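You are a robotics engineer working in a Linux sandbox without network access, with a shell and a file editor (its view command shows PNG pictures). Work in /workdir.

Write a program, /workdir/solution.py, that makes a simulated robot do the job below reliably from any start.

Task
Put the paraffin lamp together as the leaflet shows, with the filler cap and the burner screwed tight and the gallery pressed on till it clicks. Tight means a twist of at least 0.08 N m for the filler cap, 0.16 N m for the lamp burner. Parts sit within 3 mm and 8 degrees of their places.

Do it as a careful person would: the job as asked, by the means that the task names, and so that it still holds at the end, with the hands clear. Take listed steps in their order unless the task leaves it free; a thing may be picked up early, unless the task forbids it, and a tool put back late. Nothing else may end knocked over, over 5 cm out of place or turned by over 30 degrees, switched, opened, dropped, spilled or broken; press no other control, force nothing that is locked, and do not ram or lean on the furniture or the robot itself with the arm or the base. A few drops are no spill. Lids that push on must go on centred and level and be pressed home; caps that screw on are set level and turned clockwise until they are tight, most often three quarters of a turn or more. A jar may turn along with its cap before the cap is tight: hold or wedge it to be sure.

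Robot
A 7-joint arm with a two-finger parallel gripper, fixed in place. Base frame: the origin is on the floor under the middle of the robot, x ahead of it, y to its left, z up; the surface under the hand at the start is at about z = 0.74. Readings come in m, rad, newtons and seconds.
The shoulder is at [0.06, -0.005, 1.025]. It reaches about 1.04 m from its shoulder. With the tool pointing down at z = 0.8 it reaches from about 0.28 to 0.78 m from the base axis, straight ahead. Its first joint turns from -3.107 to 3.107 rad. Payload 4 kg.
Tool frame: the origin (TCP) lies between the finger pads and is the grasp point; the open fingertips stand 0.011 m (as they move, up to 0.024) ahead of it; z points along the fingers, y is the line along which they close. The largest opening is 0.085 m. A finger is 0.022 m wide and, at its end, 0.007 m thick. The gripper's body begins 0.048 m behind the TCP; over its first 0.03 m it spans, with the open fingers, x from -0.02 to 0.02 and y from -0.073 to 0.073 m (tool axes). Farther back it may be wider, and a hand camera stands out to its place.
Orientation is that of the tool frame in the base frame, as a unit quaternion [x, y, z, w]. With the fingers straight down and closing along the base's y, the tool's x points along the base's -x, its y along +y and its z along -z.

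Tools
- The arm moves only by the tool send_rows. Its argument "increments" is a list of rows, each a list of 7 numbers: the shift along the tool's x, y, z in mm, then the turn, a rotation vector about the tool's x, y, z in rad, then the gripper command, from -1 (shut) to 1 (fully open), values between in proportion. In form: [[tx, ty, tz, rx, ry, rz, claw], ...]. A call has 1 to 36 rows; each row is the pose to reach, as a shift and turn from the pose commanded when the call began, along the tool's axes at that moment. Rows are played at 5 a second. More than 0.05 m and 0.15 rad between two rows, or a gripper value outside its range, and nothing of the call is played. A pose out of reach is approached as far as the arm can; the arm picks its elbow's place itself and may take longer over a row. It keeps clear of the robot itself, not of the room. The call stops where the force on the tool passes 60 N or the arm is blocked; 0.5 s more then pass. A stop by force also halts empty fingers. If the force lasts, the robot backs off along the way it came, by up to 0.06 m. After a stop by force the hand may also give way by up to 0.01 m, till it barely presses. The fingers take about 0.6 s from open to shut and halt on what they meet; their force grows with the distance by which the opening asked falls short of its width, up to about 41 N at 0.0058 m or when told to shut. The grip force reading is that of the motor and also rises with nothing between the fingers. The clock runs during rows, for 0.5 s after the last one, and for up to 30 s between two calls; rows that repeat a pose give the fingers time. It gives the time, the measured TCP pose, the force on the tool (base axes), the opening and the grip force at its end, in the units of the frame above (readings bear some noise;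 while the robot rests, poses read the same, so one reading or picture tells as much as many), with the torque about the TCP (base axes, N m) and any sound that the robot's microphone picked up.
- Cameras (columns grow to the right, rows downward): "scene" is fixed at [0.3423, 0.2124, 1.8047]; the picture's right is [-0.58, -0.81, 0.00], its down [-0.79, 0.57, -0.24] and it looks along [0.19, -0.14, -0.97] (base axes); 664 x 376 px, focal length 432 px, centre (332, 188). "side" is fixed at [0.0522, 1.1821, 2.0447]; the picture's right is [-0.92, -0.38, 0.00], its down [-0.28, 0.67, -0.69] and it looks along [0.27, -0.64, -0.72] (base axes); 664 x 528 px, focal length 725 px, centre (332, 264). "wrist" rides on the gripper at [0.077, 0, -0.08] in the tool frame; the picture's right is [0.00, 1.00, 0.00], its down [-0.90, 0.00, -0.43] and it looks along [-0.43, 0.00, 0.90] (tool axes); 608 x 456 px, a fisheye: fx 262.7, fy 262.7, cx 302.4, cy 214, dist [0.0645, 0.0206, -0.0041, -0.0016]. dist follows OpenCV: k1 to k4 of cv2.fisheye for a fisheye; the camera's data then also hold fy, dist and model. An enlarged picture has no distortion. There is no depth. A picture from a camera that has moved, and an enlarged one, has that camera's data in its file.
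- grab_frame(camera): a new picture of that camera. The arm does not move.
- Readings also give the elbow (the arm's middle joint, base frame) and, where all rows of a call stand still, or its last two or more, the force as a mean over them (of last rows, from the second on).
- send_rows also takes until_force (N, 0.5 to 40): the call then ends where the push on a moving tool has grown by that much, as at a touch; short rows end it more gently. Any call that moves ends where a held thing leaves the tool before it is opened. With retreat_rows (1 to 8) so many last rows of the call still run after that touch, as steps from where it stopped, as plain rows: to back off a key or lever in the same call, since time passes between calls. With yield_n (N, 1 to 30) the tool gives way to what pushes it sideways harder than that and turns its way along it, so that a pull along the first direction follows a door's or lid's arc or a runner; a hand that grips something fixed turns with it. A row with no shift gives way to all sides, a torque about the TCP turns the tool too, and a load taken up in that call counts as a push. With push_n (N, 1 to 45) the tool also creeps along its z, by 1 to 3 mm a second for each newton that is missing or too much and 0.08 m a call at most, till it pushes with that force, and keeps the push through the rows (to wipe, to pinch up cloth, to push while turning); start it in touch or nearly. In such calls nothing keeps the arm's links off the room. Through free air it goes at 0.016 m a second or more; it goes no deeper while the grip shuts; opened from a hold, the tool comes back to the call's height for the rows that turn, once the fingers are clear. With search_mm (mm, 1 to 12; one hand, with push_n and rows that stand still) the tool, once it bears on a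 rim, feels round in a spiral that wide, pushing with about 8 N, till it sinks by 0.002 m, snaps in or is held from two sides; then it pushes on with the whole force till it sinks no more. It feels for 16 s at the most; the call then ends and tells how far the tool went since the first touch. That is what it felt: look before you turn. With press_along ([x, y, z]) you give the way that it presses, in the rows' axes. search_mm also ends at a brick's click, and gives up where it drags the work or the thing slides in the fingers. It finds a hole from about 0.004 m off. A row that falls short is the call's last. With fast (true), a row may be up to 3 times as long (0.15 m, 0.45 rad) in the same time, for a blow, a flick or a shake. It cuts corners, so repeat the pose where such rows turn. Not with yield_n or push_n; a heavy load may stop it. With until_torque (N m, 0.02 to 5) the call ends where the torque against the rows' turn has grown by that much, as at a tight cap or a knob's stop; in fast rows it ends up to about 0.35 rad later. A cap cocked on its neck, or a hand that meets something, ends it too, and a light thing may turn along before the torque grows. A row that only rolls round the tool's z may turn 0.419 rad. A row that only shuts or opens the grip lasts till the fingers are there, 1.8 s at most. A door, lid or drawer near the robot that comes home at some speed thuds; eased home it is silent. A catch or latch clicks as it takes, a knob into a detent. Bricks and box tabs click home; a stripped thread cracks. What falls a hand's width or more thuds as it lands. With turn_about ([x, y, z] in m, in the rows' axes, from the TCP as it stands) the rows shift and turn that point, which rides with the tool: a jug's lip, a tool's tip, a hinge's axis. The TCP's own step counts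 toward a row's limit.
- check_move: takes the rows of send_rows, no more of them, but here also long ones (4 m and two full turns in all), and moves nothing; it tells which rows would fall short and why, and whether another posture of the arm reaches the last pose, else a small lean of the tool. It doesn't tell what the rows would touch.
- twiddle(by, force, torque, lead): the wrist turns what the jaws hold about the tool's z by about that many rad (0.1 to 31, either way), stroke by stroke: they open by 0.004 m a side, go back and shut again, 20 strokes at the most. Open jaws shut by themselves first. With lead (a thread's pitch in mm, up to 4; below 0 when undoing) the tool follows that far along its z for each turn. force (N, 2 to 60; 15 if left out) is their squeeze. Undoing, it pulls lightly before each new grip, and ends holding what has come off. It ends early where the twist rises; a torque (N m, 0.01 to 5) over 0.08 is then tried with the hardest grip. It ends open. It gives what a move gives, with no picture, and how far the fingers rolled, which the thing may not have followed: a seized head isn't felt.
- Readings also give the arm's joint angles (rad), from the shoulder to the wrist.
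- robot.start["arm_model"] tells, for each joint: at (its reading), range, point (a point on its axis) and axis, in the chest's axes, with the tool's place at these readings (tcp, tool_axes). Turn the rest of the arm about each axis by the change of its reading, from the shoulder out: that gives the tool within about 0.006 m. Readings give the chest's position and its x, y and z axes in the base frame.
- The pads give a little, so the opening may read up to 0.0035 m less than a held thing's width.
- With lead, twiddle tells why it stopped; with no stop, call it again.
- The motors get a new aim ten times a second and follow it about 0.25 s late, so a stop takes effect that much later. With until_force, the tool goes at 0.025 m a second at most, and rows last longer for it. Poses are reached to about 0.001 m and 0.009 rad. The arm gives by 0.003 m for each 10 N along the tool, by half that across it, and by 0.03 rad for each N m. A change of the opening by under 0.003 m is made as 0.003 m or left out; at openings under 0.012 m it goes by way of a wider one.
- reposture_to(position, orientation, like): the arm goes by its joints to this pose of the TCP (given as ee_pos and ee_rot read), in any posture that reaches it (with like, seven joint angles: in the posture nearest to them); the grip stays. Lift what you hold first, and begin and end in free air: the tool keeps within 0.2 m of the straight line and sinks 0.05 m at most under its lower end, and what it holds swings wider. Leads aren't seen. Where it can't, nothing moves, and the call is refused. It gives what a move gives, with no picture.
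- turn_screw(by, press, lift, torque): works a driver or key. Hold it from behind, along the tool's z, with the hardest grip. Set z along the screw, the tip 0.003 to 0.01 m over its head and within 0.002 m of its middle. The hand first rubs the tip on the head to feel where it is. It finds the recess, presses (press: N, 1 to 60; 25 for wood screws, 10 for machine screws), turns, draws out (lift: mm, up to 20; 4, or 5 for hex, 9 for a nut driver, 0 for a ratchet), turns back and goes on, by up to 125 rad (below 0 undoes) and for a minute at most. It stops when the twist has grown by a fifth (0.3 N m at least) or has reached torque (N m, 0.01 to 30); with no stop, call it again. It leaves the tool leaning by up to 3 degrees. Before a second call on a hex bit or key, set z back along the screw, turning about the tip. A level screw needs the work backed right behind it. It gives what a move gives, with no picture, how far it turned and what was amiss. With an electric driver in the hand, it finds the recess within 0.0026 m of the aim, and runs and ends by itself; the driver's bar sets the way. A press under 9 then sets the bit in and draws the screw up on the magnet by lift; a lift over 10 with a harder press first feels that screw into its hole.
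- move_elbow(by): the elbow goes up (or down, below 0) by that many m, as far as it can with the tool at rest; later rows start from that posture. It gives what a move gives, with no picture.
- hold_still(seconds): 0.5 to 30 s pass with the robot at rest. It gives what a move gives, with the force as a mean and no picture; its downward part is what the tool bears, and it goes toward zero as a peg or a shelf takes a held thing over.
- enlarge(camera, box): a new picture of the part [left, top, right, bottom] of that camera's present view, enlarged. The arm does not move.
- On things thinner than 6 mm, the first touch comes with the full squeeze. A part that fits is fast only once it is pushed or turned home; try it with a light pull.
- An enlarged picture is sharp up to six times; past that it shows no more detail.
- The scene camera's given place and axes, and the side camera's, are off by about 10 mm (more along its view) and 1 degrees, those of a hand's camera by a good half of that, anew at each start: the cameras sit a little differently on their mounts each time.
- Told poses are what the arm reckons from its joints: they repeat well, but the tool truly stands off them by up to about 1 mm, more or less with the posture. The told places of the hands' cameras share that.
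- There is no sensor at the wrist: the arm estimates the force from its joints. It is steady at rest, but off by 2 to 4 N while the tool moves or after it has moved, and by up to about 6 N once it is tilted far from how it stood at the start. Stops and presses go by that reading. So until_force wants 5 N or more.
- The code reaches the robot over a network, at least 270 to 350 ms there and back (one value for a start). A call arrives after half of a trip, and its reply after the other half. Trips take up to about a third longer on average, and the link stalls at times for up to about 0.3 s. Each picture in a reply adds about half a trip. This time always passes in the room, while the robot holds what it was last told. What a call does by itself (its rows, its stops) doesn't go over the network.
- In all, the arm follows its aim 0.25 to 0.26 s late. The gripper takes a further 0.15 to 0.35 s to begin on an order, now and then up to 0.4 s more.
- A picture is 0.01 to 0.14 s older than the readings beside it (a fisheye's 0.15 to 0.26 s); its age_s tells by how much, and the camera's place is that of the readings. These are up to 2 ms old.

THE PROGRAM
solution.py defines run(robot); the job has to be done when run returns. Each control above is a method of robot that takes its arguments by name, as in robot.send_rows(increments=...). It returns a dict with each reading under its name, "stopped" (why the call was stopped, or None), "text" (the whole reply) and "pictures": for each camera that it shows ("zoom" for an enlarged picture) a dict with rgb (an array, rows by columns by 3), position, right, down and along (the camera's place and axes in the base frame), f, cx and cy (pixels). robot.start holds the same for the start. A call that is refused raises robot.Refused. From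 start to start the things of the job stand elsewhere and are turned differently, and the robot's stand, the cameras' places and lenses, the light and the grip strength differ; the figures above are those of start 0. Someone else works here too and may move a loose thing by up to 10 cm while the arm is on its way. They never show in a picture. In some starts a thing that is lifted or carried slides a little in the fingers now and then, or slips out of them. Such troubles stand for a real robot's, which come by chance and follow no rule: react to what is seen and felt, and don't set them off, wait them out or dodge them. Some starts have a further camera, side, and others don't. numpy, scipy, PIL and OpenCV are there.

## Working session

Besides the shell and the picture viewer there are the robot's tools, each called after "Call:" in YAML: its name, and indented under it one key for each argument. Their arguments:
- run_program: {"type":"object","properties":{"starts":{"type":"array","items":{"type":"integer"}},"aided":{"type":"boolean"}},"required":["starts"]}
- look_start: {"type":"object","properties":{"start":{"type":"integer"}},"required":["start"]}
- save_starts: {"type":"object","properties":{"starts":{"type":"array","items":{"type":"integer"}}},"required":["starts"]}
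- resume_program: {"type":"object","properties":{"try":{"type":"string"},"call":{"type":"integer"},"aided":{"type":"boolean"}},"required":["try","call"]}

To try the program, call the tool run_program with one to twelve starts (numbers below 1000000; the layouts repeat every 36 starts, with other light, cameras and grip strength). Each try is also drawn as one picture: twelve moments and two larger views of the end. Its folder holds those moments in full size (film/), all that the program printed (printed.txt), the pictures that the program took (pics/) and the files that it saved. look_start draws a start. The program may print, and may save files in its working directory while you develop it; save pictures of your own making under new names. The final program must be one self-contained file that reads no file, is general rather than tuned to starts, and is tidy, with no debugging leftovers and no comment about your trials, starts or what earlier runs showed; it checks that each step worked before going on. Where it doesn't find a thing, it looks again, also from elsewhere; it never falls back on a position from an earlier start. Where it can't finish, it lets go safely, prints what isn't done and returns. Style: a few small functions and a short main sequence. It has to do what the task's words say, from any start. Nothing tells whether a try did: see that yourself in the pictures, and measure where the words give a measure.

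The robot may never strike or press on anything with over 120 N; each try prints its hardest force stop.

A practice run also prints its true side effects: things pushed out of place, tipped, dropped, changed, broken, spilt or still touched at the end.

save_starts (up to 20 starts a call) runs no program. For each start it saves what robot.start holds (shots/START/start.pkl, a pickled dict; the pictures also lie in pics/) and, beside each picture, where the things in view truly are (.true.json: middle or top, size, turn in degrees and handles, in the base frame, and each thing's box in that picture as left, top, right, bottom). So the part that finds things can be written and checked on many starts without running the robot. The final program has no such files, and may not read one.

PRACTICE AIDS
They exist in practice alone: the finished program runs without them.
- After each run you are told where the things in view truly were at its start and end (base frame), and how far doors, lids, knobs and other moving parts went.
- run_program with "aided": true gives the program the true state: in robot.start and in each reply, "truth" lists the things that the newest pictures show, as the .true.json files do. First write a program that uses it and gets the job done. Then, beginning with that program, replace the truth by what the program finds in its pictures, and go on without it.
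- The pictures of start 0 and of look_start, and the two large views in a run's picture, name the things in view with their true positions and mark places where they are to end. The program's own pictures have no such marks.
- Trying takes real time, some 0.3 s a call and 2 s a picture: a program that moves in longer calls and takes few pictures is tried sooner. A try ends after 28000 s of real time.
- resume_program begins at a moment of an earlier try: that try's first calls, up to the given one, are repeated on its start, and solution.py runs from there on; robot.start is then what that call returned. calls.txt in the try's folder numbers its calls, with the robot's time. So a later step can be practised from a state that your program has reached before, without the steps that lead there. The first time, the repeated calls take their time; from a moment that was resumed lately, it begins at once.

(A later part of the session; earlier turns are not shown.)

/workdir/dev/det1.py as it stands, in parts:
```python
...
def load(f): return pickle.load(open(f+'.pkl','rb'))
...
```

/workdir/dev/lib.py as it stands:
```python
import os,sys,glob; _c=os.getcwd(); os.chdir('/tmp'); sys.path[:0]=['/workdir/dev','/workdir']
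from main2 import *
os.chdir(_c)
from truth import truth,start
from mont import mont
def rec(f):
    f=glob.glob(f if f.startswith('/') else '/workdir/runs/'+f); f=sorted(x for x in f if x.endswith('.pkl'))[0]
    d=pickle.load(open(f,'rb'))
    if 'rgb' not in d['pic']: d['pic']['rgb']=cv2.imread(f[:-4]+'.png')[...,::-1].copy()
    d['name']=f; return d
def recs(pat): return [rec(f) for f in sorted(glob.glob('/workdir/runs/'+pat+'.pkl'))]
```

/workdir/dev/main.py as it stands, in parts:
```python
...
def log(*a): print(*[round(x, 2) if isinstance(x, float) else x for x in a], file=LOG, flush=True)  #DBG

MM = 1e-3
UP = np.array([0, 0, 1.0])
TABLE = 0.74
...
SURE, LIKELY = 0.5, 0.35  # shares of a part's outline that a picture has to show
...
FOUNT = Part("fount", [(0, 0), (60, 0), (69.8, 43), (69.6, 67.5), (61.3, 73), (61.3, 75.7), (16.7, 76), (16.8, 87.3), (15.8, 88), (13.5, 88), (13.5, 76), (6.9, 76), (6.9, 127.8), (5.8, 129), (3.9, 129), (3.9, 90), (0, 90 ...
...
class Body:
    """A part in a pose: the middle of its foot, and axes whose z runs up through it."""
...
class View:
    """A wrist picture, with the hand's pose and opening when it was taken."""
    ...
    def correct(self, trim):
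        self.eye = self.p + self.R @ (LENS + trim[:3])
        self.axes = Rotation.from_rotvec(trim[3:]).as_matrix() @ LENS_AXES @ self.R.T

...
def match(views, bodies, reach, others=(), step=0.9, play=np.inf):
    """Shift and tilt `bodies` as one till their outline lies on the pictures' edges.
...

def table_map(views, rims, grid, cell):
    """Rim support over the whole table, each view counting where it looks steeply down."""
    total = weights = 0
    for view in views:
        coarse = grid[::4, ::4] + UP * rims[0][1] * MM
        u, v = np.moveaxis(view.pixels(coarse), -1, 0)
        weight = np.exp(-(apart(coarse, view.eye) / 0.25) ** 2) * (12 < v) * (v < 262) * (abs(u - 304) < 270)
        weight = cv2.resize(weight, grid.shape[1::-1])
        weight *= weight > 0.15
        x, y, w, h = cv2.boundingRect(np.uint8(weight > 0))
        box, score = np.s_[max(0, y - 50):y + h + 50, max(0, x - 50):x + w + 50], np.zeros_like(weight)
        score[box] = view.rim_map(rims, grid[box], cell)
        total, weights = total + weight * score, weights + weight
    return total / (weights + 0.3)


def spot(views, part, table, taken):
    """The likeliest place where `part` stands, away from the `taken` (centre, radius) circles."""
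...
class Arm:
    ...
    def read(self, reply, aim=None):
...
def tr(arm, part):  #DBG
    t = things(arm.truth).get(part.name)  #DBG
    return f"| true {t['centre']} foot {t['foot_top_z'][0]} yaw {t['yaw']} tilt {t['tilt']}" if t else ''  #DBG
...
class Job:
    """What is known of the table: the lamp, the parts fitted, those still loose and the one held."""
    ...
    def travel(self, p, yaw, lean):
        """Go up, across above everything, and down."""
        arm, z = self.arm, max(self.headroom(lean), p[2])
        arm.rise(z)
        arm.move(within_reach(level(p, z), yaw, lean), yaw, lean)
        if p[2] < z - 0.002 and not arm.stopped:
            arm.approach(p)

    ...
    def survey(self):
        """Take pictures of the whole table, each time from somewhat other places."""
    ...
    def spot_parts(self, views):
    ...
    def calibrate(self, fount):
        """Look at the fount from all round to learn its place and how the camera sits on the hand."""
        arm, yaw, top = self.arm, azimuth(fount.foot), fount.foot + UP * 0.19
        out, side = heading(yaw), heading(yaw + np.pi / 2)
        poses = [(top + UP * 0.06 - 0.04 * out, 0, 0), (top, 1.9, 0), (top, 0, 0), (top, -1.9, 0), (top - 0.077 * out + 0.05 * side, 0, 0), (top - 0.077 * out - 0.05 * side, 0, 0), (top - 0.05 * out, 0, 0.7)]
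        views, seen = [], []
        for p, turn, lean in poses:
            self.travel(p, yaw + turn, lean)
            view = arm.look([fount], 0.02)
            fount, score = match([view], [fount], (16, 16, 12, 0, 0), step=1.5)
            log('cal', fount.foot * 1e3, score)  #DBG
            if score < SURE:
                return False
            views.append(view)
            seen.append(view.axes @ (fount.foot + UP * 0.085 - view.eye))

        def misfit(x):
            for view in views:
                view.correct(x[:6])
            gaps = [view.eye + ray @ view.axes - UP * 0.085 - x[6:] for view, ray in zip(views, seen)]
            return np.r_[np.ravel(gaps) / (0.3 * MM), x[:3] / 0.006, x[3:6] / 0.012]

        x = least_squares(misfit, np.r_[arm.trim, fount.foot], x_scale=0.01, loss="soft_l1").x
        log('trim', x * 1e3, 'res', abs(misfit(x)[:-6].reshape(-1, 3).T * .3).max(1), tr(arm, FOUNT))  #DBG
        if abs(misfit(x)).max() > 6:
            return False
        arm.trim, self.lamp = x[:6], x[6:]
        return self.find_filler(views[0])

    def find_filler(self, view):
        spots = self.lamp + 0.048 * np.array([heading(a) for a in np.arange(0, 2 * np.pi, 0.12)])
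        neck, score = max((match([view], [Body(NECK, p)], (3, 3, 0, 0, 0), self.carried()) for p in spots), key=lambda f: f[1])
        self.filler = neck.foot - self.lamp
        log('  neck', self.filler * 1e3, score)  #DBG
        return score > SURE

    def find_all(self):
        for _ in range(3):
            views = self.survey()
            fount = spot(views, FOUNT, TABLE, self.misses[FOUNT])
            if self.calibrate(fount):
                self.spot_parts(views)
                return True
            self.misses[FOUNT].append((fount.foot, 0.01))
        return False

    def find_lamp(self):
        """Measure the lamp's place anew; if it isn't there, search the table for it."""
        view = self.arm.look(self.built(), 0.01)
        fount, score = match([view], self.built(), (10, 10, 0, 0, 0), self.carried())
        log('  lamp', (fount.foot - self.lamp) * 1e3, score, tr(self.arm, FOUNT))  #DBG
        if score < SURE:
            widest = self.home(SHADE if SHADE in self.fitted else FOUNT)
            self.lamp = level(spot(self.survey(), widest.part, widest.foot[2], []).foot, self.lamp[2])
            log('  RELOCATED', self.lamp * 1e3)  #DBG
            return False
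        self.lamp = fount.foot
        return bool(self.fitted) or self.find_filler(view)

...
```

Call:
run_program:
  starts: [36033]
  aided: true

```text
start 36033: the program ran to its end; ended at 325 s after 196 calls; force stops 0; side effects: none; picture: runs/049_start36033/film.png
truly, at the start (base frame, m): green lamp fount middle [0.633, -0.032, 0.804], turned -176.0 degrees; wick sleeve middle [0.726, -0.268, 0.771], turned 84.0 degrees; flame spreader middle [0.647, -0.254, 0.765], turned 84.0 degrees; shade ring middle [0.7, 0.169, 0.749], turned 91.0 degrees; glass chimney middle [0.859, 0.332, 0.805], turned 176.0 degrees; white lamp shade middle [0.583, 0.261, 0.787], turned 91.0 degrees; smoke cap middle [0.567, -0.251, 0.759], turned 84.0 degrees; filler cap middle [0.715, -0.343, 0.751], turned -126.0 degrees; lamp burner middle [0.635, -0.374, 0.769], turned 84.0 degrees; chimney gallery middle [0.555, -0.366, 0.754], turned 174.0 degrees; lamp leaflet middle [0.386, -0.037, 0.873], turned 88.0 degrees
truly, at the end (base frame, m): green lamp fount middle [0.633, -0.032, 0.804], turned -176.0 degrees; wick sleeve middle [0.726, -0.268, 0.771], turned 84.0 degrees; flame spreader middle [0.647, -0.254, 0.765], turned 84.0 degrees; shade ring middle [0.7, 0.169, 0.749], turned 91.0 degrees; glass chimney middle [0.859, 0.332, 0.805], turned 176.0 degrees; white lamp shade middle [0.583, 0.261, 0.787], turned 91.0 degrees; smoke cap middle [0.567, -0.251, 0.759], turned 84.0 degrees; filler cap middle [0.715, -0.343, 0.751], turned -126.0 degrees; lamp burner middle [0.635, -0.374, 0.769], turned 84.0 degrees; chimney gallery middle [0.555, -0.366, 0.754], turned 174.0 degrees; lamp leaflet middle [0.386, -0.037, 0.873], turned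 88.0 degrees; red lamp tray middle [0.642, 0.216, 0.745], turned 91.0 degrees; blue lamp tray middle [0.641, -0.314, 0.752], turned 84.0 degrees
truly, parts that move: barrel pump handle turns from 0 (shut) to 40 (open) degrees: -0 at the start, -0 to -0 on the way, -0 at the end
Not done: filler cap, wick sleeve, lamp burner, flame spreader, shade ring, chimney gallery, glass chimney, white lamp shade, smoke cap
```

View /workdir/v/z36033.png

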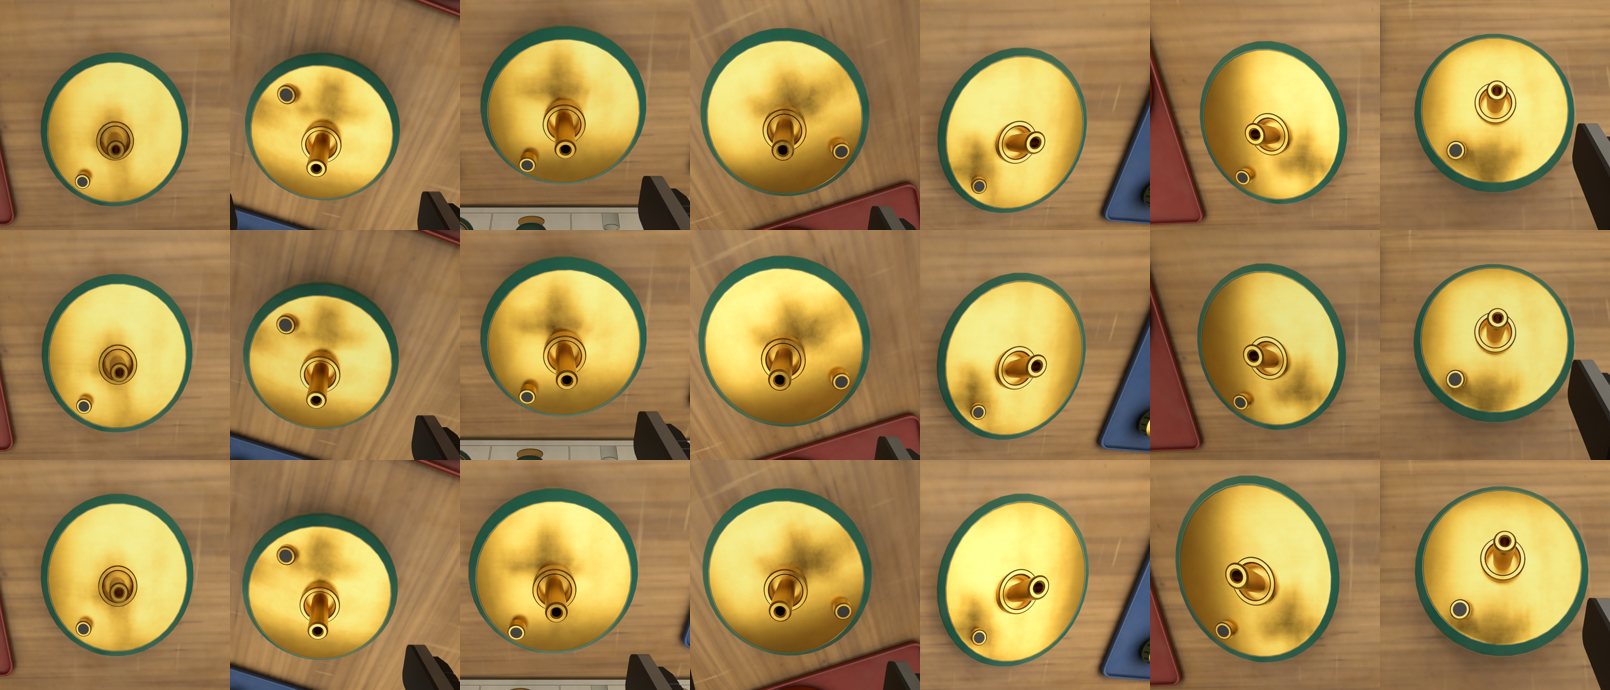

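```bash
cd /workdir && cp dev/final9.py solution.py && grep -v '   move' runs/049_start36033/log.txt; echo; grep -h '^trim' runs/04[0-7]*/log.txt | cut -c1-140 | tail -60
```

```text
  spot fount [636.71 -18.31 741.17] [1.29 0.73 0.8  0.7 ]
cal [637.6  -21.36 738.72] 0.95
cal [620.6  -29.83 734.39] 0.59
cal [627.6  -21.49 721.4 ] 0.55
cal [643.42 -36.2  721.67] 0.55
cal [637.38 -23.45 734.67] 0.88
cal [638.55 -22.49 739.27] 0.92
cal [635.6  -21.99 742.33] 0.94
trim [ -2.06   5.62   1.94  13.08 -20.7    0.7  632.24 -31.61 733.73] res [ 9.61  3.4  13.41] | true [0.633, -0.032, 0.804] foot 0.74 yaw -176.0 tilt 0
  spot fount [629.8  -18.46 739.03] [1.06 1.03 0.95 0.56]
cal [637.52 -21.33 738.51] 0.96
cal [620.59 -30.15 736.13] 0.62
cal [628.97 -21.04 723.13] 0.57
cal [644.07 -36.15 721.68] 0.55
cal [637.33 -30.34 718.95] 0.6
cal [640.02 -16.76 722.47] 0.57
cal [641.94 -22.09 720.85] 0.58
trim [ -6.44   3.05  -8.24 -20.54 -30.56   8.25 636.05 -30.58 729.61] res [ 9.54  7.48 16.67] | true [0.633, -0.032, 0.804] foot 0.74 yaw -176.0 tilt 0
  spot fount [643.4  -19.91 739.  ] [1.05 0.95 0.92 0.69]
cal [637.32 -20.98 738.87] 0.95
cal [620.32 -29.78 735.5 ] 0.63
cal [627.47 -21.22 722.6 ] 0.53
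cal [642.42 -36.01 721.63] 0.55
cal [637.6  -22.99 734.63] 0.84
cal [638.57 -22.49 739.59] 0.93
cal [635.63 -21.9  742.43] 0.94
trim [ -3.7    4.84   1.17   5.09 -25.79   0.17 632.25 -31.66 734.76] res [ 9.83  3.73 14.11] | true [0.633, -0.032, 0.804] foot 0.74 yaw -176.0 tilt 0
   jaws 85.0 85.3 0.0 [0.1, 0.0, 2.4]
END 324.8 20.47

trim [ -0.06  -5.96  -1.33  -6.91   0.13  -1.62 690.18  59.61 739.84] res [0.39 0.17 0.24] | true [0.69, 0.06, 0.804] foot 0.74 yaw 90.0 til
trim [ -0.74  -0.86   0.52  -4.5    1.75 -10.82 632.83 -33.1  740.05] res [0.12 0.34 0.24] | true [0.633, -0.033, 0.804] foot 0.74 yaw -176.
trim [   1.92    9.86   -5.4     8.32   -0.98    0.64  610.41 -160.12  740.38] res [0.16 0.62 0.15] | true [0.61, -0.16, 0.804] foot 0.74 ya
trim [ -1.06  -0.05   0.68  -5.8    5.91 -10.25 632.77 -33.07 739.74] res [0.16 0.35 0.12] | true [0.633, -0.033, 0.804] foot 0.74 yaw -176.
trim [  -5.63   -3.61    8.58    1.84    2.12   -9.9   619.3  -121.2   739.98] res [0.36 0.32 0.23] | true [0.619, -0.121, 0.804] foot 0.74 
trim [  2.96  -0.05   0.39  10.42   5.81   0.37 610.41 -59.83 739.62] res [0.25 0.26 0.14] | true [0.61, -0.06, 0.804] foot 0.74 yaw -90.0 t
trim [ -4.46  -0.12   5.78  -2.18  -8.13   9.36 616.54 -37.9  740.42] res [0.37 0.63 0.25] | true [0.616, -0.037, 0.804] foot 0.74 yaw -44.0
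trim [ -1.31   4.41  -8.45  -1.98  -6.03   0.68 697.15 -64.44 739.85] res [0.12 0.16 0.3 ] | true [0.697, -0.064, 0.804] foot 0.74 yaw 154.0
trim [   4.74   -1.8   -12.26    3.19    1.93    1.34  610.24 -159.85  739.57] res [0.21 0.23 0.12] | true [0.61, -0.16, 0.804] foot 0.74 ya
trim [  -0.52    2.66   -2.72    3.06   -2.96    3.89  630.43 -119.38  739.74] res [0.14 0.34 0.17] | true [0.63, -0.119, 0.804] foot 0.74 y
trim [   1.82   10.03   -5.86    7.08    0.55   -0.74  610.36 -160.11  740.67] res [0.33 0.96 0.17] | true [0.61, -0.16, 0.804] foot 0.74 ya
trim [ -0.76  -0.18   0.27  -5.21   4.84  -9.19 632.76 -33.13 740.25] res [0.2  0.13 0.16] | true [0.633, -0.033, 0.804] foot 0.74 yaw -176.
trim [  3.26  -0.27  -0.62  10.8    4.73  -0.83 610.41 -59.73 740.68] res [0.18 0.22 0.25] | true [0.61, -0.06, 0.804] foot 0.74 yaw -90.0 t
trim [  0.21   3.33  -3.72 -10.91  -3.06  -5.86 667.72 -71.12 740.81] res [0.08 0.19 0.33] | true [0.668, -0.071, 0.804] foot 0.74 yaw -165.
trim [  -0.84    2.56   -2.79    1.75   -2.9     1.48  630.25 -119.42  739.7 ] res [0.21 0.28 0.25] | true [0.63, -0.119, 0.804] foot 0.74 y
trim [  6.06   4.73   0.12 -10.26  -2.48   8.61 610.21 -60.17 740.01] res [0.21 0.21 0.32] | true [0.61, -0.06, 0.804] foot 0.74 yaw -90.0 t
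trim [ -4.17  -2.59  12.68 -22.86   7.98   3.36 684.53 -59.2  739.27] res [0.32 0.11 0.79] | true [0.685, -0.06, 0.804] foot 0.74 yaw 154.0 
trim [  -2.07    1.09    1.09    3.52    0.21   13.67  559.72 -110.05  740.02] res [0.37 0.17 0.15] | true [0.56, -0.11, 0.804] foot 0.74 ya
trim [  1.55   0.01  -3.49  -7.15  11.03  15.95 680.34 -57.01 739.93] res [0.07 0.14 0.27] | true [0.68, -0.057, 0.804] foot 0.74 yaw -112.0
trim [  2.92  -2.31  -3.31   8.41  -9.65  -6.73 615.36 -37.15 739.44] res [0.37 0.24 0.35] | true [0.616, -0.037, 0.804] foot 0.74 yaw -44.0
trim [   1.9    10.61   -5.29    8.17    2.49   -1.66  610.33 -160.28  740.26] res [0.33 0.52 0.22] | true [0.61, -0.16, 0.804] foot 0.74 ya
trim [  -5.7    -3.75    8.68    0.69    1.45   -9.25  619.56 -121.3   739.82] res [0.21 0.14 0.22] | true [0.619, -0.121, 0.804] foot 0.74 
trim [  -2.26   -2.1    -8.82   -7.07    1.86    0.72  631.04 -118.57  740.1 ] res [0.22 0.2  0.13] | true [0.63, -0.119, 0.804] foot 0.74 y
trim [ -1.37   1.08   0.72   0.7   -0.66  11.71 609.97 -60.85 739.69] res [0.11 0.3  0.15] | true [0.61, -0.06, 0.804] foot 0.74 yaw -90.0 t
```

```bash
cd /workdir && ls runs/049_start36033 | head -40; ls dev; ls -d runs/0[34]*/ | wc -l; ls runs/0*/015_calibrate_fount.pkl 2>/dev/null | wc -l; nproc
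```

```text
001_survey_.pkl
001_survey_.png
002_survey_.pkl
002_survey_.png
003_survey_.pkl
003_survey_.png
004_survey_.pkl
004_survey_.png
005_survey_.pkl
005_survey_.png
006_survey_.pkl
006_survey_.png
007_survey_.pkl
007_survey_.png
008_survey_.pkl
008_survey_.png
009_survey_.pkl
009_survey_.png
010_survey_.pkl
010_survey_.png
011_survey_.pkl
011_survey_.png
012_survey_.pkl
012_survey_.png
013_survey_.pkl
013_survey_.png
014_survey_.pkl
014_survey_.png
015_calibrate_fount.pkl
015_calibrate_fount.png
016_calibrate_fount.pkl
016_calibrate_fount.png
017_calibrate_fount.pkl
017_calibrate_fount.png
018_calibrate_fount.pkl
018_calibrate_fount.png
019_calibrate_fount.pkl
019_calibrate_fount.png
020_calibrate_fount.pkl
020_calibrate_fount.png
base0.py
cal0.py
cal1.py
cal2.py
cal3.py
cov.py
det1.py
e1.py
e2.py
e3.py
e4.py
ends.py
exp_press.py
exp_tw.py
extra.py
faults.py
final7.py
final8.py
final9.py
fing.py
kin.py
l3.py
lib.py
lowers.py
m2.npy
main.py
main1.py
main2.py
main3.py
main4.py
main5.py
main6.py
main7.py
main8.py
main9.py
neck.py
obs.pkl
off.py
offs.py
prof.py
prof2.py
rolls.py
rz.py
s1.py
s2.py
s3.py
scores.py
shp.py
slides.py
solution_prev.py
spk.py
strip_pics.py
sumlog.py
t1.py
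t2.py
t3.py
t4.py
t5.py
t6.py
tray.py
tray2.py
trims.pkl
twist.py
vis0.py
vis1.py
x1.py
x2.py
108
88
2
```

```bash
cd /workdir && cat dev/off.py | head -60; grep -h '^trim' runs/0*/log.txt | python3 -c "
import sys,re,numpy as np
T={}
for l in sys.stdin:
    try:
        v=[float(x) for x in re.findall(r'-?\d+\.?\d*',l.split(']')[0])]
        if len(v)==9: T[tuple(np.round(v[6:8],-1))+tuple(np.round(np.array(v[:3])/3))]=v
    except Exception as e: pass
A=np.array(list(T.values())); print(len(A), A[:,:6].std(0), abs(A[:,:6]).max(0))
"
```

```text
from lib import *
for run in ['009_start0','013_start15','013_start17']:
    D=recs(run+'/0*'); A=[];b=[];A2=[];b2=[]
    M0=np.array([[0,1,0],[-.9,0,-.43],[-.43,0,.9]]); M0/=np.linalg.norm(M0,axis=1)[:,None]
    for d in D:
        p=d['pic']; A.append(np.c_[d['R'],np.eye(3)]); b.append(p['position']-d['p'])
        told=np.array([p['right'],p['down'],p['along']]).T
        b2.append(Rotation.from_matrix(told@(d['R']@M0.T).T).as_rotvec())
    A=np.vstack(A)
    for bb in (b,b2):
        bb=np.ravel(bb); x=np.linalg.lstsq(A,bb,rcond=None)[0]; r=(A@x-bb).reshape(-1,3)*1e3
        print(run,'tool',x[:3]*1e3,'world',x[3:]*1e3,'res sd',r.std(0),'max',abs(r).max(0))
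76 [3.70828762 3.27532182 6.51275643 8.27645924 8.04661851 6.32156118] [ 8.78 10.61 16.62 27.25 30.56 15.95]
```

```bash
cd /workdir && python3 - <<'E'
s=open('dev/main.py').read()
old=s[s.index("        views, seen = [], []\n        for p, turn, lean in poses:"):s.index("        def misfit(x):")]
new='''        views, seen = [], []
        for p, turn, lean in poses:
            self.travel(p, yaw + turn, lean)
            view = arm.look([fount], 0.03)
            rough = match([view], [fount], (40, 40, 24, 0, 0), step=2)[0]
            found, score = match([view], [rough], (3, 3, 6, 0, 0))
            log('cal', rough.foot * 1e3, found.foot * 1e3, score)  #DBG
            if score < SURE:
                self.misses[FOUNT].append((fount.foot, 0.01))
                return False
            views.append(view)
            seen.append(view.axes @ (found.foot + UP * 0.085 - view.eye))

'''
s=s.replace(old,new)
old2=s[s.index("    def find_all(self):"):s.index("    def find_lamp(self):")]
new2='''    def find_all(self):
        for _ in range(4):
            views = self.survey()
            if self.calibrate(spot(views, FOUNT, TABLE, self.misses[FOUNT])):
                self.spot_parts(views)
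                return True
        return False

'''
s=s.replace(old2,new2)
open('dev/main.py','w').write(s)
E
cat > dev/caltest.py <<'E'
import sys,glob,pickle,os,re,time,types,numpy as np,cv2
os.makedirs('/tmp/ct',exist_ok=True); root='/workdir/'; os.chdir('/tmp/ct')
src=open(root+'dev/'+sys.argv[1]).read()
M=types.ModuleType('M'); sys.modules['M']=M; exec(compile(src,'m','exec'),M.__dict__)
lines=[]; M.log=lambda *a: lines.append(a); M.tr=lambda *a:''
size=float(sys.argv[2]); part=int(sys.argv[3]); rng=np.random.default_rng(part)
dirs=sorted(os.path.dirname(f) for f in glob.glob(root+'runs/0[2-9]*/021_calibrate_fount.pkl'))[::-1]
seen=set(); todo=[]
for d in dirs:
    n=d.split('_')[-1]
    if n not in seen and os.path.exists(d+'/015_calibrate_fount.pkl'): seen.add(n); todo.append(d)
for d in todo[part::2]:
    recs=[]
    for k in range(15,22):
        r=pickle.load(open(f'{d}/{k:03d}_calibrate_fount.pkl','rb')); r['pic']['rgb']=cv2.imread(f'{d}/{k:03d}_calibrate_fount.png')[...,::-1].copy(); recs.append(r)
    tl=[l for l in open(d+'/log.txt') if l.startswith('trim')][0]
    v=np.array([float(x) for x in re.findall(r'-?\d+\.?\d*',tl.split(']')[0])])*1e-3
    a=rng.uniform(0,6.28); e=np.r_[size*1e-3*np.cos(a),size*1e-3*np.sin(a),rng.choice([-1,1])*size*1e-3*0.9,0,0,0]
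    trim=v[:6]+e if size else np.zeros(6)
    class A:
        i=0
        def look(s,*a):
            r=recs[s.i]; s.i+=1; s.p,s.R,s.width=r['p'],r['R'],r['w']; return M.View(r['pic'],s)
    job=M.Job.__new__(M.Job); job.arm=A(); job.arm.trim=trim; job.travel=lambda *a:None; job.held=None; job.misses={M.FOUNT:[]}
    guess=recs[0]['bodies'][0][1].copy()
    if size: guess=np.r_[(v[6:]+recs[0]['R']@e[:3])[:2]+rng.normal(0,0.003,2),0.741]
    del lines[:]; t=time.time(); ok=job.calibrate(M.Body(M.FOUNT,guess)); t=time.time()-t
    cal=[l for l in lines if l[0]=='cal']; T=[l for l in lines if l[0]=='trim']; N=[l for l in lines if l[0]=='  neck']
    print(d.split('/')[-1],ok,'minscore %.2f'%min(l[-1] for l in cal),'d',(T[0][1]-v*1e3)[[0,1,2,6,7,8]] if T else '', 'res',T[0][3] if T else '','neck %.2f'%N[0][-1] if N else '','%.0fs'%t,flush=True)
E
(OMP_NUM_THREADS=1 python3 dev/caltest.py main.py 0 0 > /tmp/c0.txt 2>&1 &  OMP_NUM_THREADS=1 python3 dev/caltest.py main.py 0 1 > /tmp/c1.txt 2>&1; wait); cat /tmp/c0.txt /tmp/c1.txt
```

```text
049_start36033 True minscore 0.92 d [-6.26  0.31 -1.24 -0.96 -0.77  4.05] res [0.26 0.72 0.81] neck 0.92 8s
047_start1027 True minscore 0.97 d [ 0.07  0.13  0.05 -0.01 -0.   -0.02] res [0.24 0.2  0.14] neck 0.90 8s
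047_start1003 True minscore 0.94 d [-0.07 -0.15 -0.1   0.01  0.04  0.02] res [0.33 0.53 0.2 ] neck 0.88 8s
045_start1021 True minscore 0.95 d [ 0.04  0.06  0.08  0.   -0.   -0.06] res [0.08 0.16 0.27] neck 0.88 8s
045_start1013 True minscore 0.88 d [ 0.13  0.19 -0.11  0.01 -0.01  0.16] res [0.29 0.17 0.86] neck 0.89 8s
043_start235 True minscore 0.95 d [ 0.09  0.03  0.02  0.01  0.01 -0.04] res [0.22 0.26 0.29] neck 0.88 8s
043_start200 True minscore 0.96 d [-0.03  0.06 -0.03 -0.01  0.01  0.03] res [0.18 0.23 0.22] neck 0.85 6s
042_start233 True minscore 0.96 d [-0.06  0.22  0.02  0.01  0.01  0.02] res [0.22 0.25 0.19] neck 0.90 8s
042_start231 True minscore 0.97 d [ 0.19  0.01  0.01 -0.01 -0.    0.02] res [0.36 0.65 0.27] neck 0.90 8s
039_start238 True minscore 0.95 d [-0.12 -0.05 -0.06  0.   -0.01  0.02] res [0.36 0.34 0.51] neck 0.89 8s
038_start226 True minscore 0.97 d [-0.02 -0.14  0.06 -0.02  0.   -0.06] res [0.35 0.3  0.17] neck 0.93 8s
038_start219 True minscore 0.95 d [ 0.04  0.01 -0.01 -0.01 -0.    0.01] res [0.12 0.17 0.23] neck 0.83 8s
038_start202 True minscore 0.95 d [-0.    0.02 -0.01 -0.01 -0.    0.02] res [0.3  1.02 0.24] neck 0.90 8s
030_start211 True minscore 0.95 d [-0.1  -0.09 -0.06  0.    0.01  0.04] res [0.1  0.11 0.33] neck 0.90 7s
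030_start209 True minscore 0.96 d [ 0.13 -0.15 -0.04 -0.01  0.02  0.05] res [0.12 0.16 0.32] neck 0.88 8s
030_start207 True minscore 0.96 d [ 0.08 -0.02 -0.06  0.01  0.02  0.03] res [0.18 0.52 0.32] neck 0.87 8s
030_start204 True minscore 0.97 d [ 0.11 -0.03  0.05 -0.01 -0.01 -0.02] res [0.21 0.23 0.08] neck 0.91 9s
030_start201 True minscore 0.97 d [ 0.12 -0.14  0.02  0.01  0.   -0.03] res [0.21 0.11 0.48] neck 0.88 8s
029_start145 True minscore 0.96 d [ 0.01 -0.06 -0.01 -0.    0.    0.  ] res [0.13 0.13 0.22] neck 0.88 7s
029_start141 True minscore 0.97 d [ 0.04  0.12  0.03  0.01  0.02 -0.04] res [0.14 0.14 0.65] neck 0.88 6s
029_start131 True minscore 0.88 d [ 0.04 -0.07 -0.09 -0.02 -0.    0.1 ] res [0.27 0.31 0.68] neck 0.91 9s
047_start1029 True minscore 0.97 d [ 0.07  0.   -0.02  0.    0.    0.02] res [0.12 0.32 0.15] neck 0.88 8s
047_start1009 True minscore 0.96 d [ 0.17 -0.    0.01 -0.   -0.01  0.02] res [0.2  0.12 0.2 ] neck 0.87 8s
045_start1023 True minscore 0.96 d [-0.02  0.05  0.    0.    0.01 -0.02] res [0.37 0.23 0.33] neck 0.91 8s
045_start1019 True minscore 0.97 d [-0.02  0.01 -0.01  0.01  0.01 -0.  ] res [0.36 0.18 0.15] neck 0.89 8s
043_start236 True minscore 0.94 d [-0.06  0.07  0.03 -0.    0.   -0.03] res [0.24 0.22 0.33] neck 0.89 8s
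043_start234 True minscore 0.95 d [ 0.03 -0.05  0.04 -0.02  0.   -0.04] res [0.08 0.2  0.31] neck 0.86 8s
043_start1005 True minscore 0.96 d [-0.11  0.07 -0.07  0.   -0.    0.04] res [0.21 0.12 0.15] neck 0.90 6s
042_start232 True minscore 0.96 d [ 0.11 -0.    0.    0.01  0.01 -0.03] res [0.11 0.17 0.27] neck 0.89 8s
041_start1002 True minscore 0.96 d [ 0.03  0.09 -0.04 -0.    0.    0.06] res [0.38 0.19 0.25] neck 0.97 7s
039_start237 True minscore 0.97 d [-0.   -0.03 -0.01  0.   -0.    0.03] res [0.09 0.32 0.22] neck 0.85 8s
038_start223 True minscore 0.97 d [ 0.06  0.05 -0.01 -0.01 -0.    0.01] res [0.44 0.22 0.47] neck 0.85 8s
038_start205 True minscore 0.97 d [-0.04  0.09 -0.04  0.01  0.03  0.01] res [0.17 0.23 0.33] neck 0.96 8s
038_start144 True minscore 0.96 d [ 0.08 -0.08 -0.02  0.02  0.01 -0.02] res [0.18 0.18 0.67] neck 0.99 9s
030_start210 True minscore 0.96 d [-0.01 -0.06  0.    0.01 -0.    0.  ] res [0.22 0.18 0.34] neck 0.97 8s
030_start208 True minscore 0.94 d [ 0.09  0.17  0.05 -0.   -0.   -0.04] res [0.14 0.44 0.33] neck 0.89 8s
030_start206 True minscore 0.93 d [-0.   -0.1  -0.   -0.    0.01  0.01] res [0.2  0.3  0.38] neck 0.87 9s
030_start203 True minscore 0.96 d [ 0.01 -0.04  0.04 -0.01 -0.   -0.03] res [0.31 0.26 0.22] neck 0.90 8s
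029_start158 True minscore 0.94 d [ 0.04  0.13  0.01 -0.    0.02 -0.03] res [0.22 0.3  0.52] neck 0.90 7s
029_start143 True minscore 0.96 d [-0.04  0.12 -0.02  0.01 -0.01  0.01] res [0.19 0.33 0.42] neck 0.94 8s
029_start134 True minscore 0.96 d [-0.04 -0.08  0.07 -0.01  0.   -0.04] res [0.39 0.24 0.18] neck 0.89 6s
029_start108 True minscore 0.96 d [-0.01  0.01  0.01 -0.01  0.01 -0.01] res [0.19 0.23 0.17] neck 0.99 8s
```

```bash
cd /workdir && python3 - <<'E'
s=open('dev/main.py').read()
old=s[s.index("        views, seen = [], []\n        for p, turn, lean in poses:"):s.index("    def find_filler(self, view):")]
new='''        views, sightings = [], []
        for p, turn, lean in poses:
            self.travel(p, yaw + turn, lean)
            views.append(arm.look([fount], 0.03))
            rough = match(views[-1:], [fount], (40, 40, 24, 0, 0), step=2)[0]
            found, score = match(views[-1:], [rough], (3, 3, 6, 0, 0))
            log('cal', rough.foot * 1e3, found.foot * 1e3, score)  #DBG
            if score < SURE:
                self.misses[FOUNT].append((fount.foot, 0.01))
                return False
            sightings.append(found)
        fount = reconcile(views, sightings)[1]
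        trim, fount, misfit = reconcile(views, [match([view], [fount], (3, 3, 6, 0, 0))[0] for view in views])
        log('trim', np.r_[trim, fount.foot] * 1e3, 'res', misfit * 1e3, tr(arm, FOUNT))  #DBG
        if misfit > 2 * MM:
            return False
        arm.trim, self.lamp = trim, fount.foot
        return self.find_filler(views[0])

'''
s=s.replace(old,new)
s=s.replace('''def table_map(views, rims, grid, cell):''','''def reconcile(views, founts):
    """Correct the camera's mount so that all views agree on where the fount stands.

    Gives that trim (a shift and a turn), the fount and the largest disagreement that is left.
    """
    collar = UP * 0.085
    rays = [view.axes @ (fount.foot + collar - view.eye) for view, fount in zip(views, founts)]

    def gaps(x):
        for view in views:
            view.correct(x[:6])
        return np.ravel([view.eye + ray @ view.axes - collar - x[6:] for view, ray in zip(views, rays)])

    x = least_squares(lambda x: np.r_[gaps(x) / (0.3 * MM), x[:3] / 0.006, x[3:6] / 0.012], np.r_[np.zeros(6), founts[0].foot], x_scale=0.01, loss="soft_l1").x
    return x[:6], Body(FOUNT, x[6:]), abs(gaps(x)).max()


def table_map(views, rims, grid, cell):''')
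open('dev/main.py','w').write(s)
t=open('dev/caltest.py').read()
t=t.replace("'res',T[0][3] if T else ''","'res',np.round(T[0][3],2) if T else '','x',T[0][1][6:] if T else '', tl.split('true')[-1][:24]")
open('dev/caltest.py','w').write(t)
E
(OMP_NUM_THREADS=1 python3 dev/caltest.py main.py 0 0 > /tmp/c0.txt 2>&1 &  OMP_NUM_THREADS=1 python3 dev/caltest.py main.py 0 1 > /tmp/c1.txt 2>&1; wait); cat /tmp/c0.txt /tmp/c1.txt | cut -c1-170
```

```text
049_start36033 True minscore 0.92 d [-6.12  1.2  -1.32 -0.94 -0.79  4.15] res 0.75 x [631.3  -32.4  737.88]  [0.633, -0.032, 0.804]  neck 0.92 9s
047_start1027 True minscore 0.97 d [ 0.5   0.03  0.21 -0.02  0.04 -0.09] res 0.22 x [ 631.02 -118.53  740.01]  [0.63, -0.119, 0.804] f neck 0.90 10s
047_start1003 True minscore 0.94 d [-0.42 -0.09 -0.18  0.02  0.03  0.02] res 0.54 x [ 610.35 -160.25  740.28]  [0.61, -0.16, 0.804] fo neck 0.88 9s
045_start1021 True minscore 0.95 d [ 0.65 -0.58  0.37 -0.04 -0.02 -0.15] res 0.14 x [680.3  -57.03 739.78]  [0.68, -0.057, 0.804] f neck 0.88 10s
045_start1013 True minscore 0.88 d [ 0.47 -0.27 -0.2  -0.05  0.02  0.43] res 0.25 x [684.48 -59.18 739.7 ]  [0.685, -0.06, 0.804] f neck 0.90 9s
043_start235 True minscore 0.95 d [ 0.14  0.08  0.03 -0.    0.   -0.02] res 0.29 x [ 630.25 -119.42  739.68]  [0.63, -0.119, 0.804] f neck 0.88 9s
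043_start200 True minscore 0.96 d [-0.56 -0.13 -0.22  0.01 -0.02  0.1 ] res 0.3 x [610.42 -59.75 740.78]  [0.61, -0.06, 0.804] fo neck 0.85 9s
042_start233 True minscore 0.96 d [-0.16  0.13  0.04  0.01 -0.    0.02] res 0.23 x [ 610.25 -159.85  739.59]  [0.61, -0.16, 0.804] fo neck 0.90 9s
042_start231 True minscore 0.97 d [ 0.07  0.18 -0.01 -0.02  0.01  0.04] res 0.59 x [616.52 -37.89 740.46]  [0.616, -0.037, 0.804]  neck 0.90 9s
039_start238 True minscore 0.95 d [ 0.13  0.13  0.08 -0.01  0.01 -0.04] res 0.39 x [625.    -2.88 741.2 ]  [0.626, -0.002, 0.804]  neck 0.89 9s
038_start226 True minscore 0.97 d [ 0.39 -0.21  0.18 -0.04 -0.01  0.05] res 0.33 x [603.55  87.07 739.92]  [0.603, 0.087, 0.804] f neck 0.93 9s
038_start219 True minscore 0.95 d [-0.87 -0.17 -0.32  0.04  0.02 -0.03] res 0.27 x [629.28 129.08 739.25]  [0.63, 0.129, 0.804] fo neck 0.84 9s
038_start202 True minscore 0.95 d [ 0.52 -0.02  0.09 -0.07  0.    0.15] res 1.01 x [625.75  -1.16 739.65]  [0.626, -0.002, 0.804]  neck 0.92 10s
030_start211 True minscore 0.95 d [ 0.41 -0.08  0.07 -0.02  0.03  0.12] res 0.2 x [ 609.22 -160.38  738.95]  [0.61, -0.16, 0.804] fo neck 0.90 10s
030_start209 True minscore 0.96 d [-0.2   0.38 -0.07 -0.01 -0.01 -0.02] res 0.26 x [ 610.24 -160.64  740.19]  [0.61, -0.16, 0.804] fo neck 0.88 10s
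030_start207 True minscore 0.96 d [ 0.24 -0.    0.06  0.01  0.01 -0.01] res 0.51 x [693.89 -33.99 741.97]  [0.693, -0.034, 0.804]  neck 0.87 10s
030_start204 True minscore 0.97 d [ 0.19 -0.02  0.06 -0.01  0.    0.01] res 0.22 x [613.9    1.6  739.74]  [0.614, 0.002, 0.804] f neck 0.91 9s
030_start201 True minscore 0.97 d [ 0.18 -0.19  0.07  0.01 -0.01 -0.05] res 0.54 x [609.14 -59.53 738.58]  [0.61, -0.06, 0.804] fo neck 0.88 9s
029_start145 True minscore 0.96 d [ 0.26  0.15  0.02 -0.02  0.01  0.05] res 0.21 x [ 619.81 -121.2   739.42]  [0.619, -0.121, 0.804]  neck 0.88 9s
029_start141 True minscore 0.97 d [ 0.36  0.22  0.18 -0.01  0.03 -0.05] res 0.52 x [631.95 -32.67 739.58]  [0.633, -0.032, 0.804]  neck 0.88 10s
029_start131 True minscore 0.88 d [ 0.27  1.   -0.4  -0.12 -0.01  0.52] res 0.33 x [ 610.67 -160.61  740.43]  [0.61, -0.16, 0.804] fo neck 0.91 9s
047_start1029 True minscore 0.97 d [ 0.05 -0.21 -0.02  0.01  0.    0.02] res 0.31 x [609.98 -60.85 739.71]  [0.61, -0.06, 0.804] fo neck 0.88 9s
047_start1009 True minscore 0.96 d [ 0.07  0.15 -0.05  0.   -0.01  0.05] res 0.19 x [ 619.56 -121.31  739.87]  [0.619, -0.121, 0.804]  neck 0.87 8s
045_start1023 True minscore 0.96 d [-0.5   0.38 -0.25  0.02  0.03  0.08] res 0.39 x [615.38 -37.12 739.52]  [0.616, -0.037, 0.804]  neck 0.91 10s
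045_start1019 True minscore 0.97 d [-0.17 -0.23 -0.04  0.02 -0.01 -0.04] res 0.33 x [ 559.74 -110.06  739.98]  [0.56, -0.11, 0.804] fo neck 0.89 9s
043_start236 True minscore 0.94 d [ 0.3   0.1   0.05 -0.03  0.02  0.13] res 0.27 x [610.18 -60.15 740.14]  [0.61, -0.06, 0.804] fo neck 0.89 9s
043_start234 True minscore 0.95 d [ 0.58  0.06  0.28 -0.05 -0.   -0.12] res 0.19 x [667.67 -71.12 740.69]  [0.668, -0.071, 0.804]  neck 0.86 8s
043_start1005 True minscore 0.96 d [ 0.31  0.    0.16 -0.01  0.   -0.02] res 0.14 x [632.75 -33.13 740.23]  [0.633, -0.033, 0.804]  neck 0.90 10s
042_start232 True minscore 0.96 d [ 0.14  0.14 -0.01  0.01 -0.   -0.  ] res 0.33 x [697.16 -64.44 739.85]  [0.697, -0.064, 0.804]  neck 0.89 10s
041_start1002 True minscore 0.96 d [ 0.39  0.02  0.04 -0.03 -0.01  0.15] res 0.37 x [690.15  59.6  739.99]  [0.69, 0.06, 0.804] foo neck 0.97 9s
039_start237 True minscore 0.97 d [-0.09  0.04 -0.05  0.02 -0.01  0.03] res 0.31 x [610.56 -59.25 740.32]  [0.61, -0.06, 0.804] fo neck 0.85 10s
038_start223 True minscore 0.97 d [ 0.03  0.1  -0.01 -0.02 -0.01  0.02] res 0.45 x [607.81  51.67 740.2 ]  [0.608, 0.051, 0.804] f neck 0.85 9s
038_start205 True minscore 0.97 d [-0.12  0.27 -0.1   0.02  0.03  0.03] res 0.31 x [689.93   9.85 739.61]  [0.69, 0.01, 0.804] foo neck 0.96 10s
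038_start144 True minscore 0.96 d [-0.3   0.06 -0.19  0.04  0.02  0.01] res 0.62 x [633.45 115.56 740.03]  [0.634, 0.116, 0.804] f neck 0.99 10s
030_start210 True minscore 0.96 d [ 0.54  0.11  0.17 -0.05 -0.01  0.02] res 0.28 x [689.87  59.72 739.71]  [0.69, 0.06, 0.804] foo neck 0.97 10s
030_start208 True minscore 0.94 d [ 0.25 -0.53  0.08 -0.02 -0.01  0.04] res 0.27 x [ 610.09 -159.14  740.49]  [0.61, -0.16, 0.804] fo neck 0.89 10s
030_start206 True minscore 0.93 d [ 0.73 -0.11  0.25 -0.03 -0.   -0.02] res 0.28 x [ 632.   -106.25  739.58]  [0.632, -0.106, 0.804]  neck 0.86 10s
030_start203 True minscore 0.96 d [ 0.14  0.36  0.03 -0.06  0.    0.03] res 0.36 x [ 610.48 -160.29  740.2 ]  [0.61, -0.16, 0.804] fo neck 0.90 9s
029_start158 True minscore 0.94 d [ 0.54  0.36  0.01 -0.07 -0.02  0.29] res 0.33 x [605.31 107.23 740.02]  [0.605, 0.107, 0.804] f neck 0.90 9s
029_start143 True minscore 0.96 d [ 0.5  -0.12  0.24 -0.02 -0.01 -0.03] res 0.33 x [690.52 -39.84 740.35]  [0.69, -0.04, 0.804] fo neck 0.94 9s
029_start134 True minscore 0.96 d [-0.16 -0.03 -0.02 -0.02 -0.01  0.03] res 0.41 x [ 632.03 -106.35  739.85]  [0.632, -0.106, 0.804]  neck 0.89 9s
029_start108 True minscore 0.96 d [-0.18  0.22 -0.08  0.01  0.02  0.05] res 0.21 x [633.49 115.7  739.71]  [0.634, 0.116, 0.804] f neck 0.99 9s
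```

```bash
cd /workdir && (OMP_NUM_THREADS=1 python3 dev/caltest.py main.py 18 0 > /tmp/c0.txt 2>&1 &  OMP_NUM_THREADS=1 python3 dev/caltest.py main.py 18 1 > /tmp/c1.txt 2>&1; wait); cat /tmp/c0.txt /tmp/c1.txt | cut -c1-100
```

```text
049_start36033 True minscore 0.85 d [-6.09  1.02 -1.3  -0.91 -0.79  4.1 ] res 0.78 x [631.33 -32.4  
047_start1027 True minscore 0.96 d [ 0.33  0.11  0.16 -0.02  0.03 -0.06] res 0.23 x [ 631.02 -118.54
047_start1003 True minscore 0.94 d [-0.38 -0.11 -0.2   0.02  0.04  0.08] res 0.53 x [ 610.35 -160.24
045_start1021 True minscore 0.96 d [ 0.5  -0.45  0.23 -0.03 -0.01 -0.06] res 0.17 x [680.31 -57.02 7
045_start1013 True minscore 0.97 d [ 0.26 -0.25 -0.3  -0.03  0.02  0.48] res 0.23 x [684.5  -59.18 7
043_start235 True minscore 0.95 d [ 0.09  0.09  0.01  0.    0.   -0.02] res 0.3 x [ 630.25 -119.42  
043_start200 True minscore 0.97 d [-0.4  -0.07 -0.17  0.   -0.01  0.12] res 0.28 x [610.41 -59.74 74
042_start233 True minscore 0.97 d [-0.12  0.09 -0.    0.   -0.    0.03] res 0.22 x [ 610.24 -159.85 
042_start231 True minscore 0.97 d [ 0.15  0.2   0.02 -0.02  0.01  0.04] res 0.58 x [616.52 -37.89 74
039_start238 True minscore 0.96 d [ 0.12  0.18  0.06 -0.01 -0.   -0.01] res 0.39 x [625.    -2.89 74
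038_start226 True minscore 0.96 d [ 0.39 -0.06  0.17 -0.04  0.    0.04] res 0.32 x [603.55  87.08 73
038_start219 True minscore 0.96 d [-0.56 -0.01 -0.17  0.02  0.01 -0.04] res 0.26 x [629.26 129.07 73
038_start202 True minscore 0.96 d [ 0.35 -0.1   0.01 -0.05 -0.01  0.13] res 1.01 x [625.77  -1.17 73
030_start211 True minscore 0.96 d [ 0.21 -0.15 -0.03 -0.01  0.03  0.16] res 0.24 x [ 609.23 -160.38 
030_start209 True minscore 0.96 d [-0.1   0.18 -0.04 -0.01 -0.01 -0.01] res 0.23 x [ 610.24 -160.64 
030_start207 True minscore 0.96 d [ 0.17  0.14  0.02  0.01  0.02 -0.  ] res 0.51 x [693.89 -33.98 74
030_start204 True minscore 0.97 d [ 0.16 -0.07  0.06 -0.01 -0.01 -0.  ] res 0.23 x [613.9    1.59 73
030_start201 True minscore 0.97 d [ 0.11 -0.17  0.05  0.01 -0.01 -0.03] res 0.54 x [609.14 -59.53 73
029_start145 True minscore 0.96 d [ 0.12  0.11 -0.03 -0.01  0.01  0.06] res 0.18 x [ 619.82 -121.2  
029_start141 True minscore 0.97 d [ 0.26  0.3   0.14 -0.01  0.02 -0.05] res 0.54 x [631.95 -32.68 73
029_start131 True minscore 0.95 d [ 0.05  0.8  -0.47 -0.1  -0.01  0.51] res 0.34 x [ 610.69 -160.61 
047_start1029 True minscore 0.97 d [ 0.05 -0.09 -0.01  0.   -0.    0.02] res 0.31 x [609.97 -60.85 7
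047_start1009 True minscore 0.96 d [ 0.08  0.11 -0.07  0.   -0.    0.07] res 0.19 x [ 619.56 -121.3 
045_start1023 True minscore 0.96 d [-0.26  0.48 -0.15  0.02  0.03  0.05] res 0.35 x [615.38 -37.12 7
045_start1019 True minscore 0.97 d [-0.08 -0.16 -0.02  0.02 -0.01 -0.03] res 0.36 x [ 559.74 -110.06
043_start236 True minscore 0.95 d [ 0.22  0.02  0.02 -0.02  0.02  0.13] res 0.27 x [610.19 -60.15 74
043_start234 True minscore 0.96 d [ 0.46  0.07  0.2  -0.04  0.   -0.06] res 0.22 x [667.68 -71.12 74
043_start1005 True minscore 0.97 d [ 0.22  0.07  0.06 -0.01  0.01  0.01] res 0.13 x [632.75 -33.12 7
042_start232 True minscore 0.97 d [ 0.16  0.16 -0.    0.   -0.01  0.02] res 0.32 x [697.15 -64.45 73
041_start1002 True minscore 0.96 d [ 0.31  0.08  0.01 -0.03 -0.01  0.12] res 0.34 x [690.15  59.6  7
039_start237 True minscore 0.97 d [ 0.02 -0.07 -0.01  0.01 -0.02  0.03] res 0.32 x [610.55 -59.26 74
038_start223 True minscore 0.97 d [ 0.06  0.11 -0.01 -0.01 -0.01  0.02] res 0.45 x [607.82  51.67 74
038_start205 True minscore 0.97 d [-0.03  0.18 -0.06  0.    0.02  0.02] res 0.31 x [689.91   9.84 73
038_start144 True minscore 0.97 d [-0.29 -0.03 -0.17  0.03  0.01  0.02] res 0.62 x [633.44 115.55 74
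030_start210 True minscore 0.97 d [ 0.4   0.21  0.15 -0.03  0.01  0.01] res 0.27 x [689.89  59.74 73
030_start208 True minscore 0.97 d [ 0.26 -0.41  0.11 -0.01 -0.01  0.03] res 0.26 x [ 610.1  -159.14 
030_start206 True minscore 0.96 d [ 0.46 -0.12  0.1  -0.02  0.01  0.03] res 0.28 x [ 632.01 -106.24 
030_start203 True minscore 0.97 d [ 0.18  0.16  0.07 -0.05  0.01  0.  ] res 0.33 x [ 610.49 -160.28 
029_start158 True minscore 0.96 d [ 0.36  0.33 -0.06 -0.06 -0.    0.3 ] res 0.34 x [605.32 107.25 74
029_start143 True minscore 0.96 d [ 0.36 -0.11  0.17 -0.02 -0.02 -0.02] res 0.35 x [690.52 -39.85 74
029_start134 True minscore 0.96 d [-0.1   0.    0.05 -0.01  0.   -0.04] res 0.38 x [ 632.04 -106.34 
029_start108 True minscore 0.96 d [-0.15  0.1  -0.08 -0.    0.02  0.03] res 0.21 x [633.48 115.7  73
```

```bash
cd /workdir && cp dev/main.py dev/main10.py && cp dev/main.py solution.py && sed -n '/def calibrate/,/def find_lamp/p' dev/main.py
```

```text
    def calibrate(self, fount):
        """Look at the fount from all round to learn its place and how the camera sits on the hand."""
        arm, yaw, top = self.arm, azimuth(fount.foot), fount.foot + UP * 0.19
        out, side = heading(yaw), heading(yaw + np.pi / 2)
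        poses = [(top + UP * 0.06 - 0.04 * out, 0, 0), (top, 1.9, 0), (top, 0, 0), (top, -1.9, 0), (top - 0.077 * out + 0.05 * side, 0, 0), (top - 0.077 * out - 0.05 * side, 0, 0), (top - 0.05 * out, 0, 0.7)]
        views, sightings = [], []
        for p, turn, lean in poses:
            self.travel(p, yaw + turn, lean)
            views.append(arm.look([fount], 0.03))
            rough = match(views[-1:], [fount], (40, 40, 24, 0, 0), step=2)[0]
            found, score = match(views[-1:], [rough], (3, 3, 6, 0, 0))
            log('cal', rough.foot * 1e3, found.foot * 1e3, score)  #DBG
            if score < SURE:
                self.misses[FOUNT].append((fount.foot, 0.01))
                return False
            sightings.append(found)
        fount = reconcile(views, sightings)[1]
        trim, fount, misfit = reconcile(views, [match([view], [fount], (3, 3, 6, 0, 0))[0] for view in views])
        log('trim', np.r_[trim, fount.foot] * 1e3, 'res', misfit * 1e3, tr(arm, FOUNT))  #DBG
        if misfit > 2 * MM:
            return False
        arm.trim, self.lamp = trim, fount.foot
        return self.find_filler(views[0])

    def find_filler(self, view):
        spots = self.lamp + 0.048 * np.array([heading(a) for a in np.arange(0, 2 * np.pi, 0.12)])
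        neck, score = max((match([view], [Body(NECK, p)], (3, 3, 0, 0, 0), self.carried()) for p in spots), key=lambda f: f[1])
        self.filler = neck.foot - self.lamp
        log('  neck', self.filler * 1e3, score)  #DBG
        return score > SURE

    def find_all(self):
        for _ in range(4):
            views = self.survey()
            if self.calibrate(spot(views, FOUNT, TABLE, self.misses[FOUNT])):
                self.spot_parts(views)
                return True
        return False

    def find_lamp(self):
```

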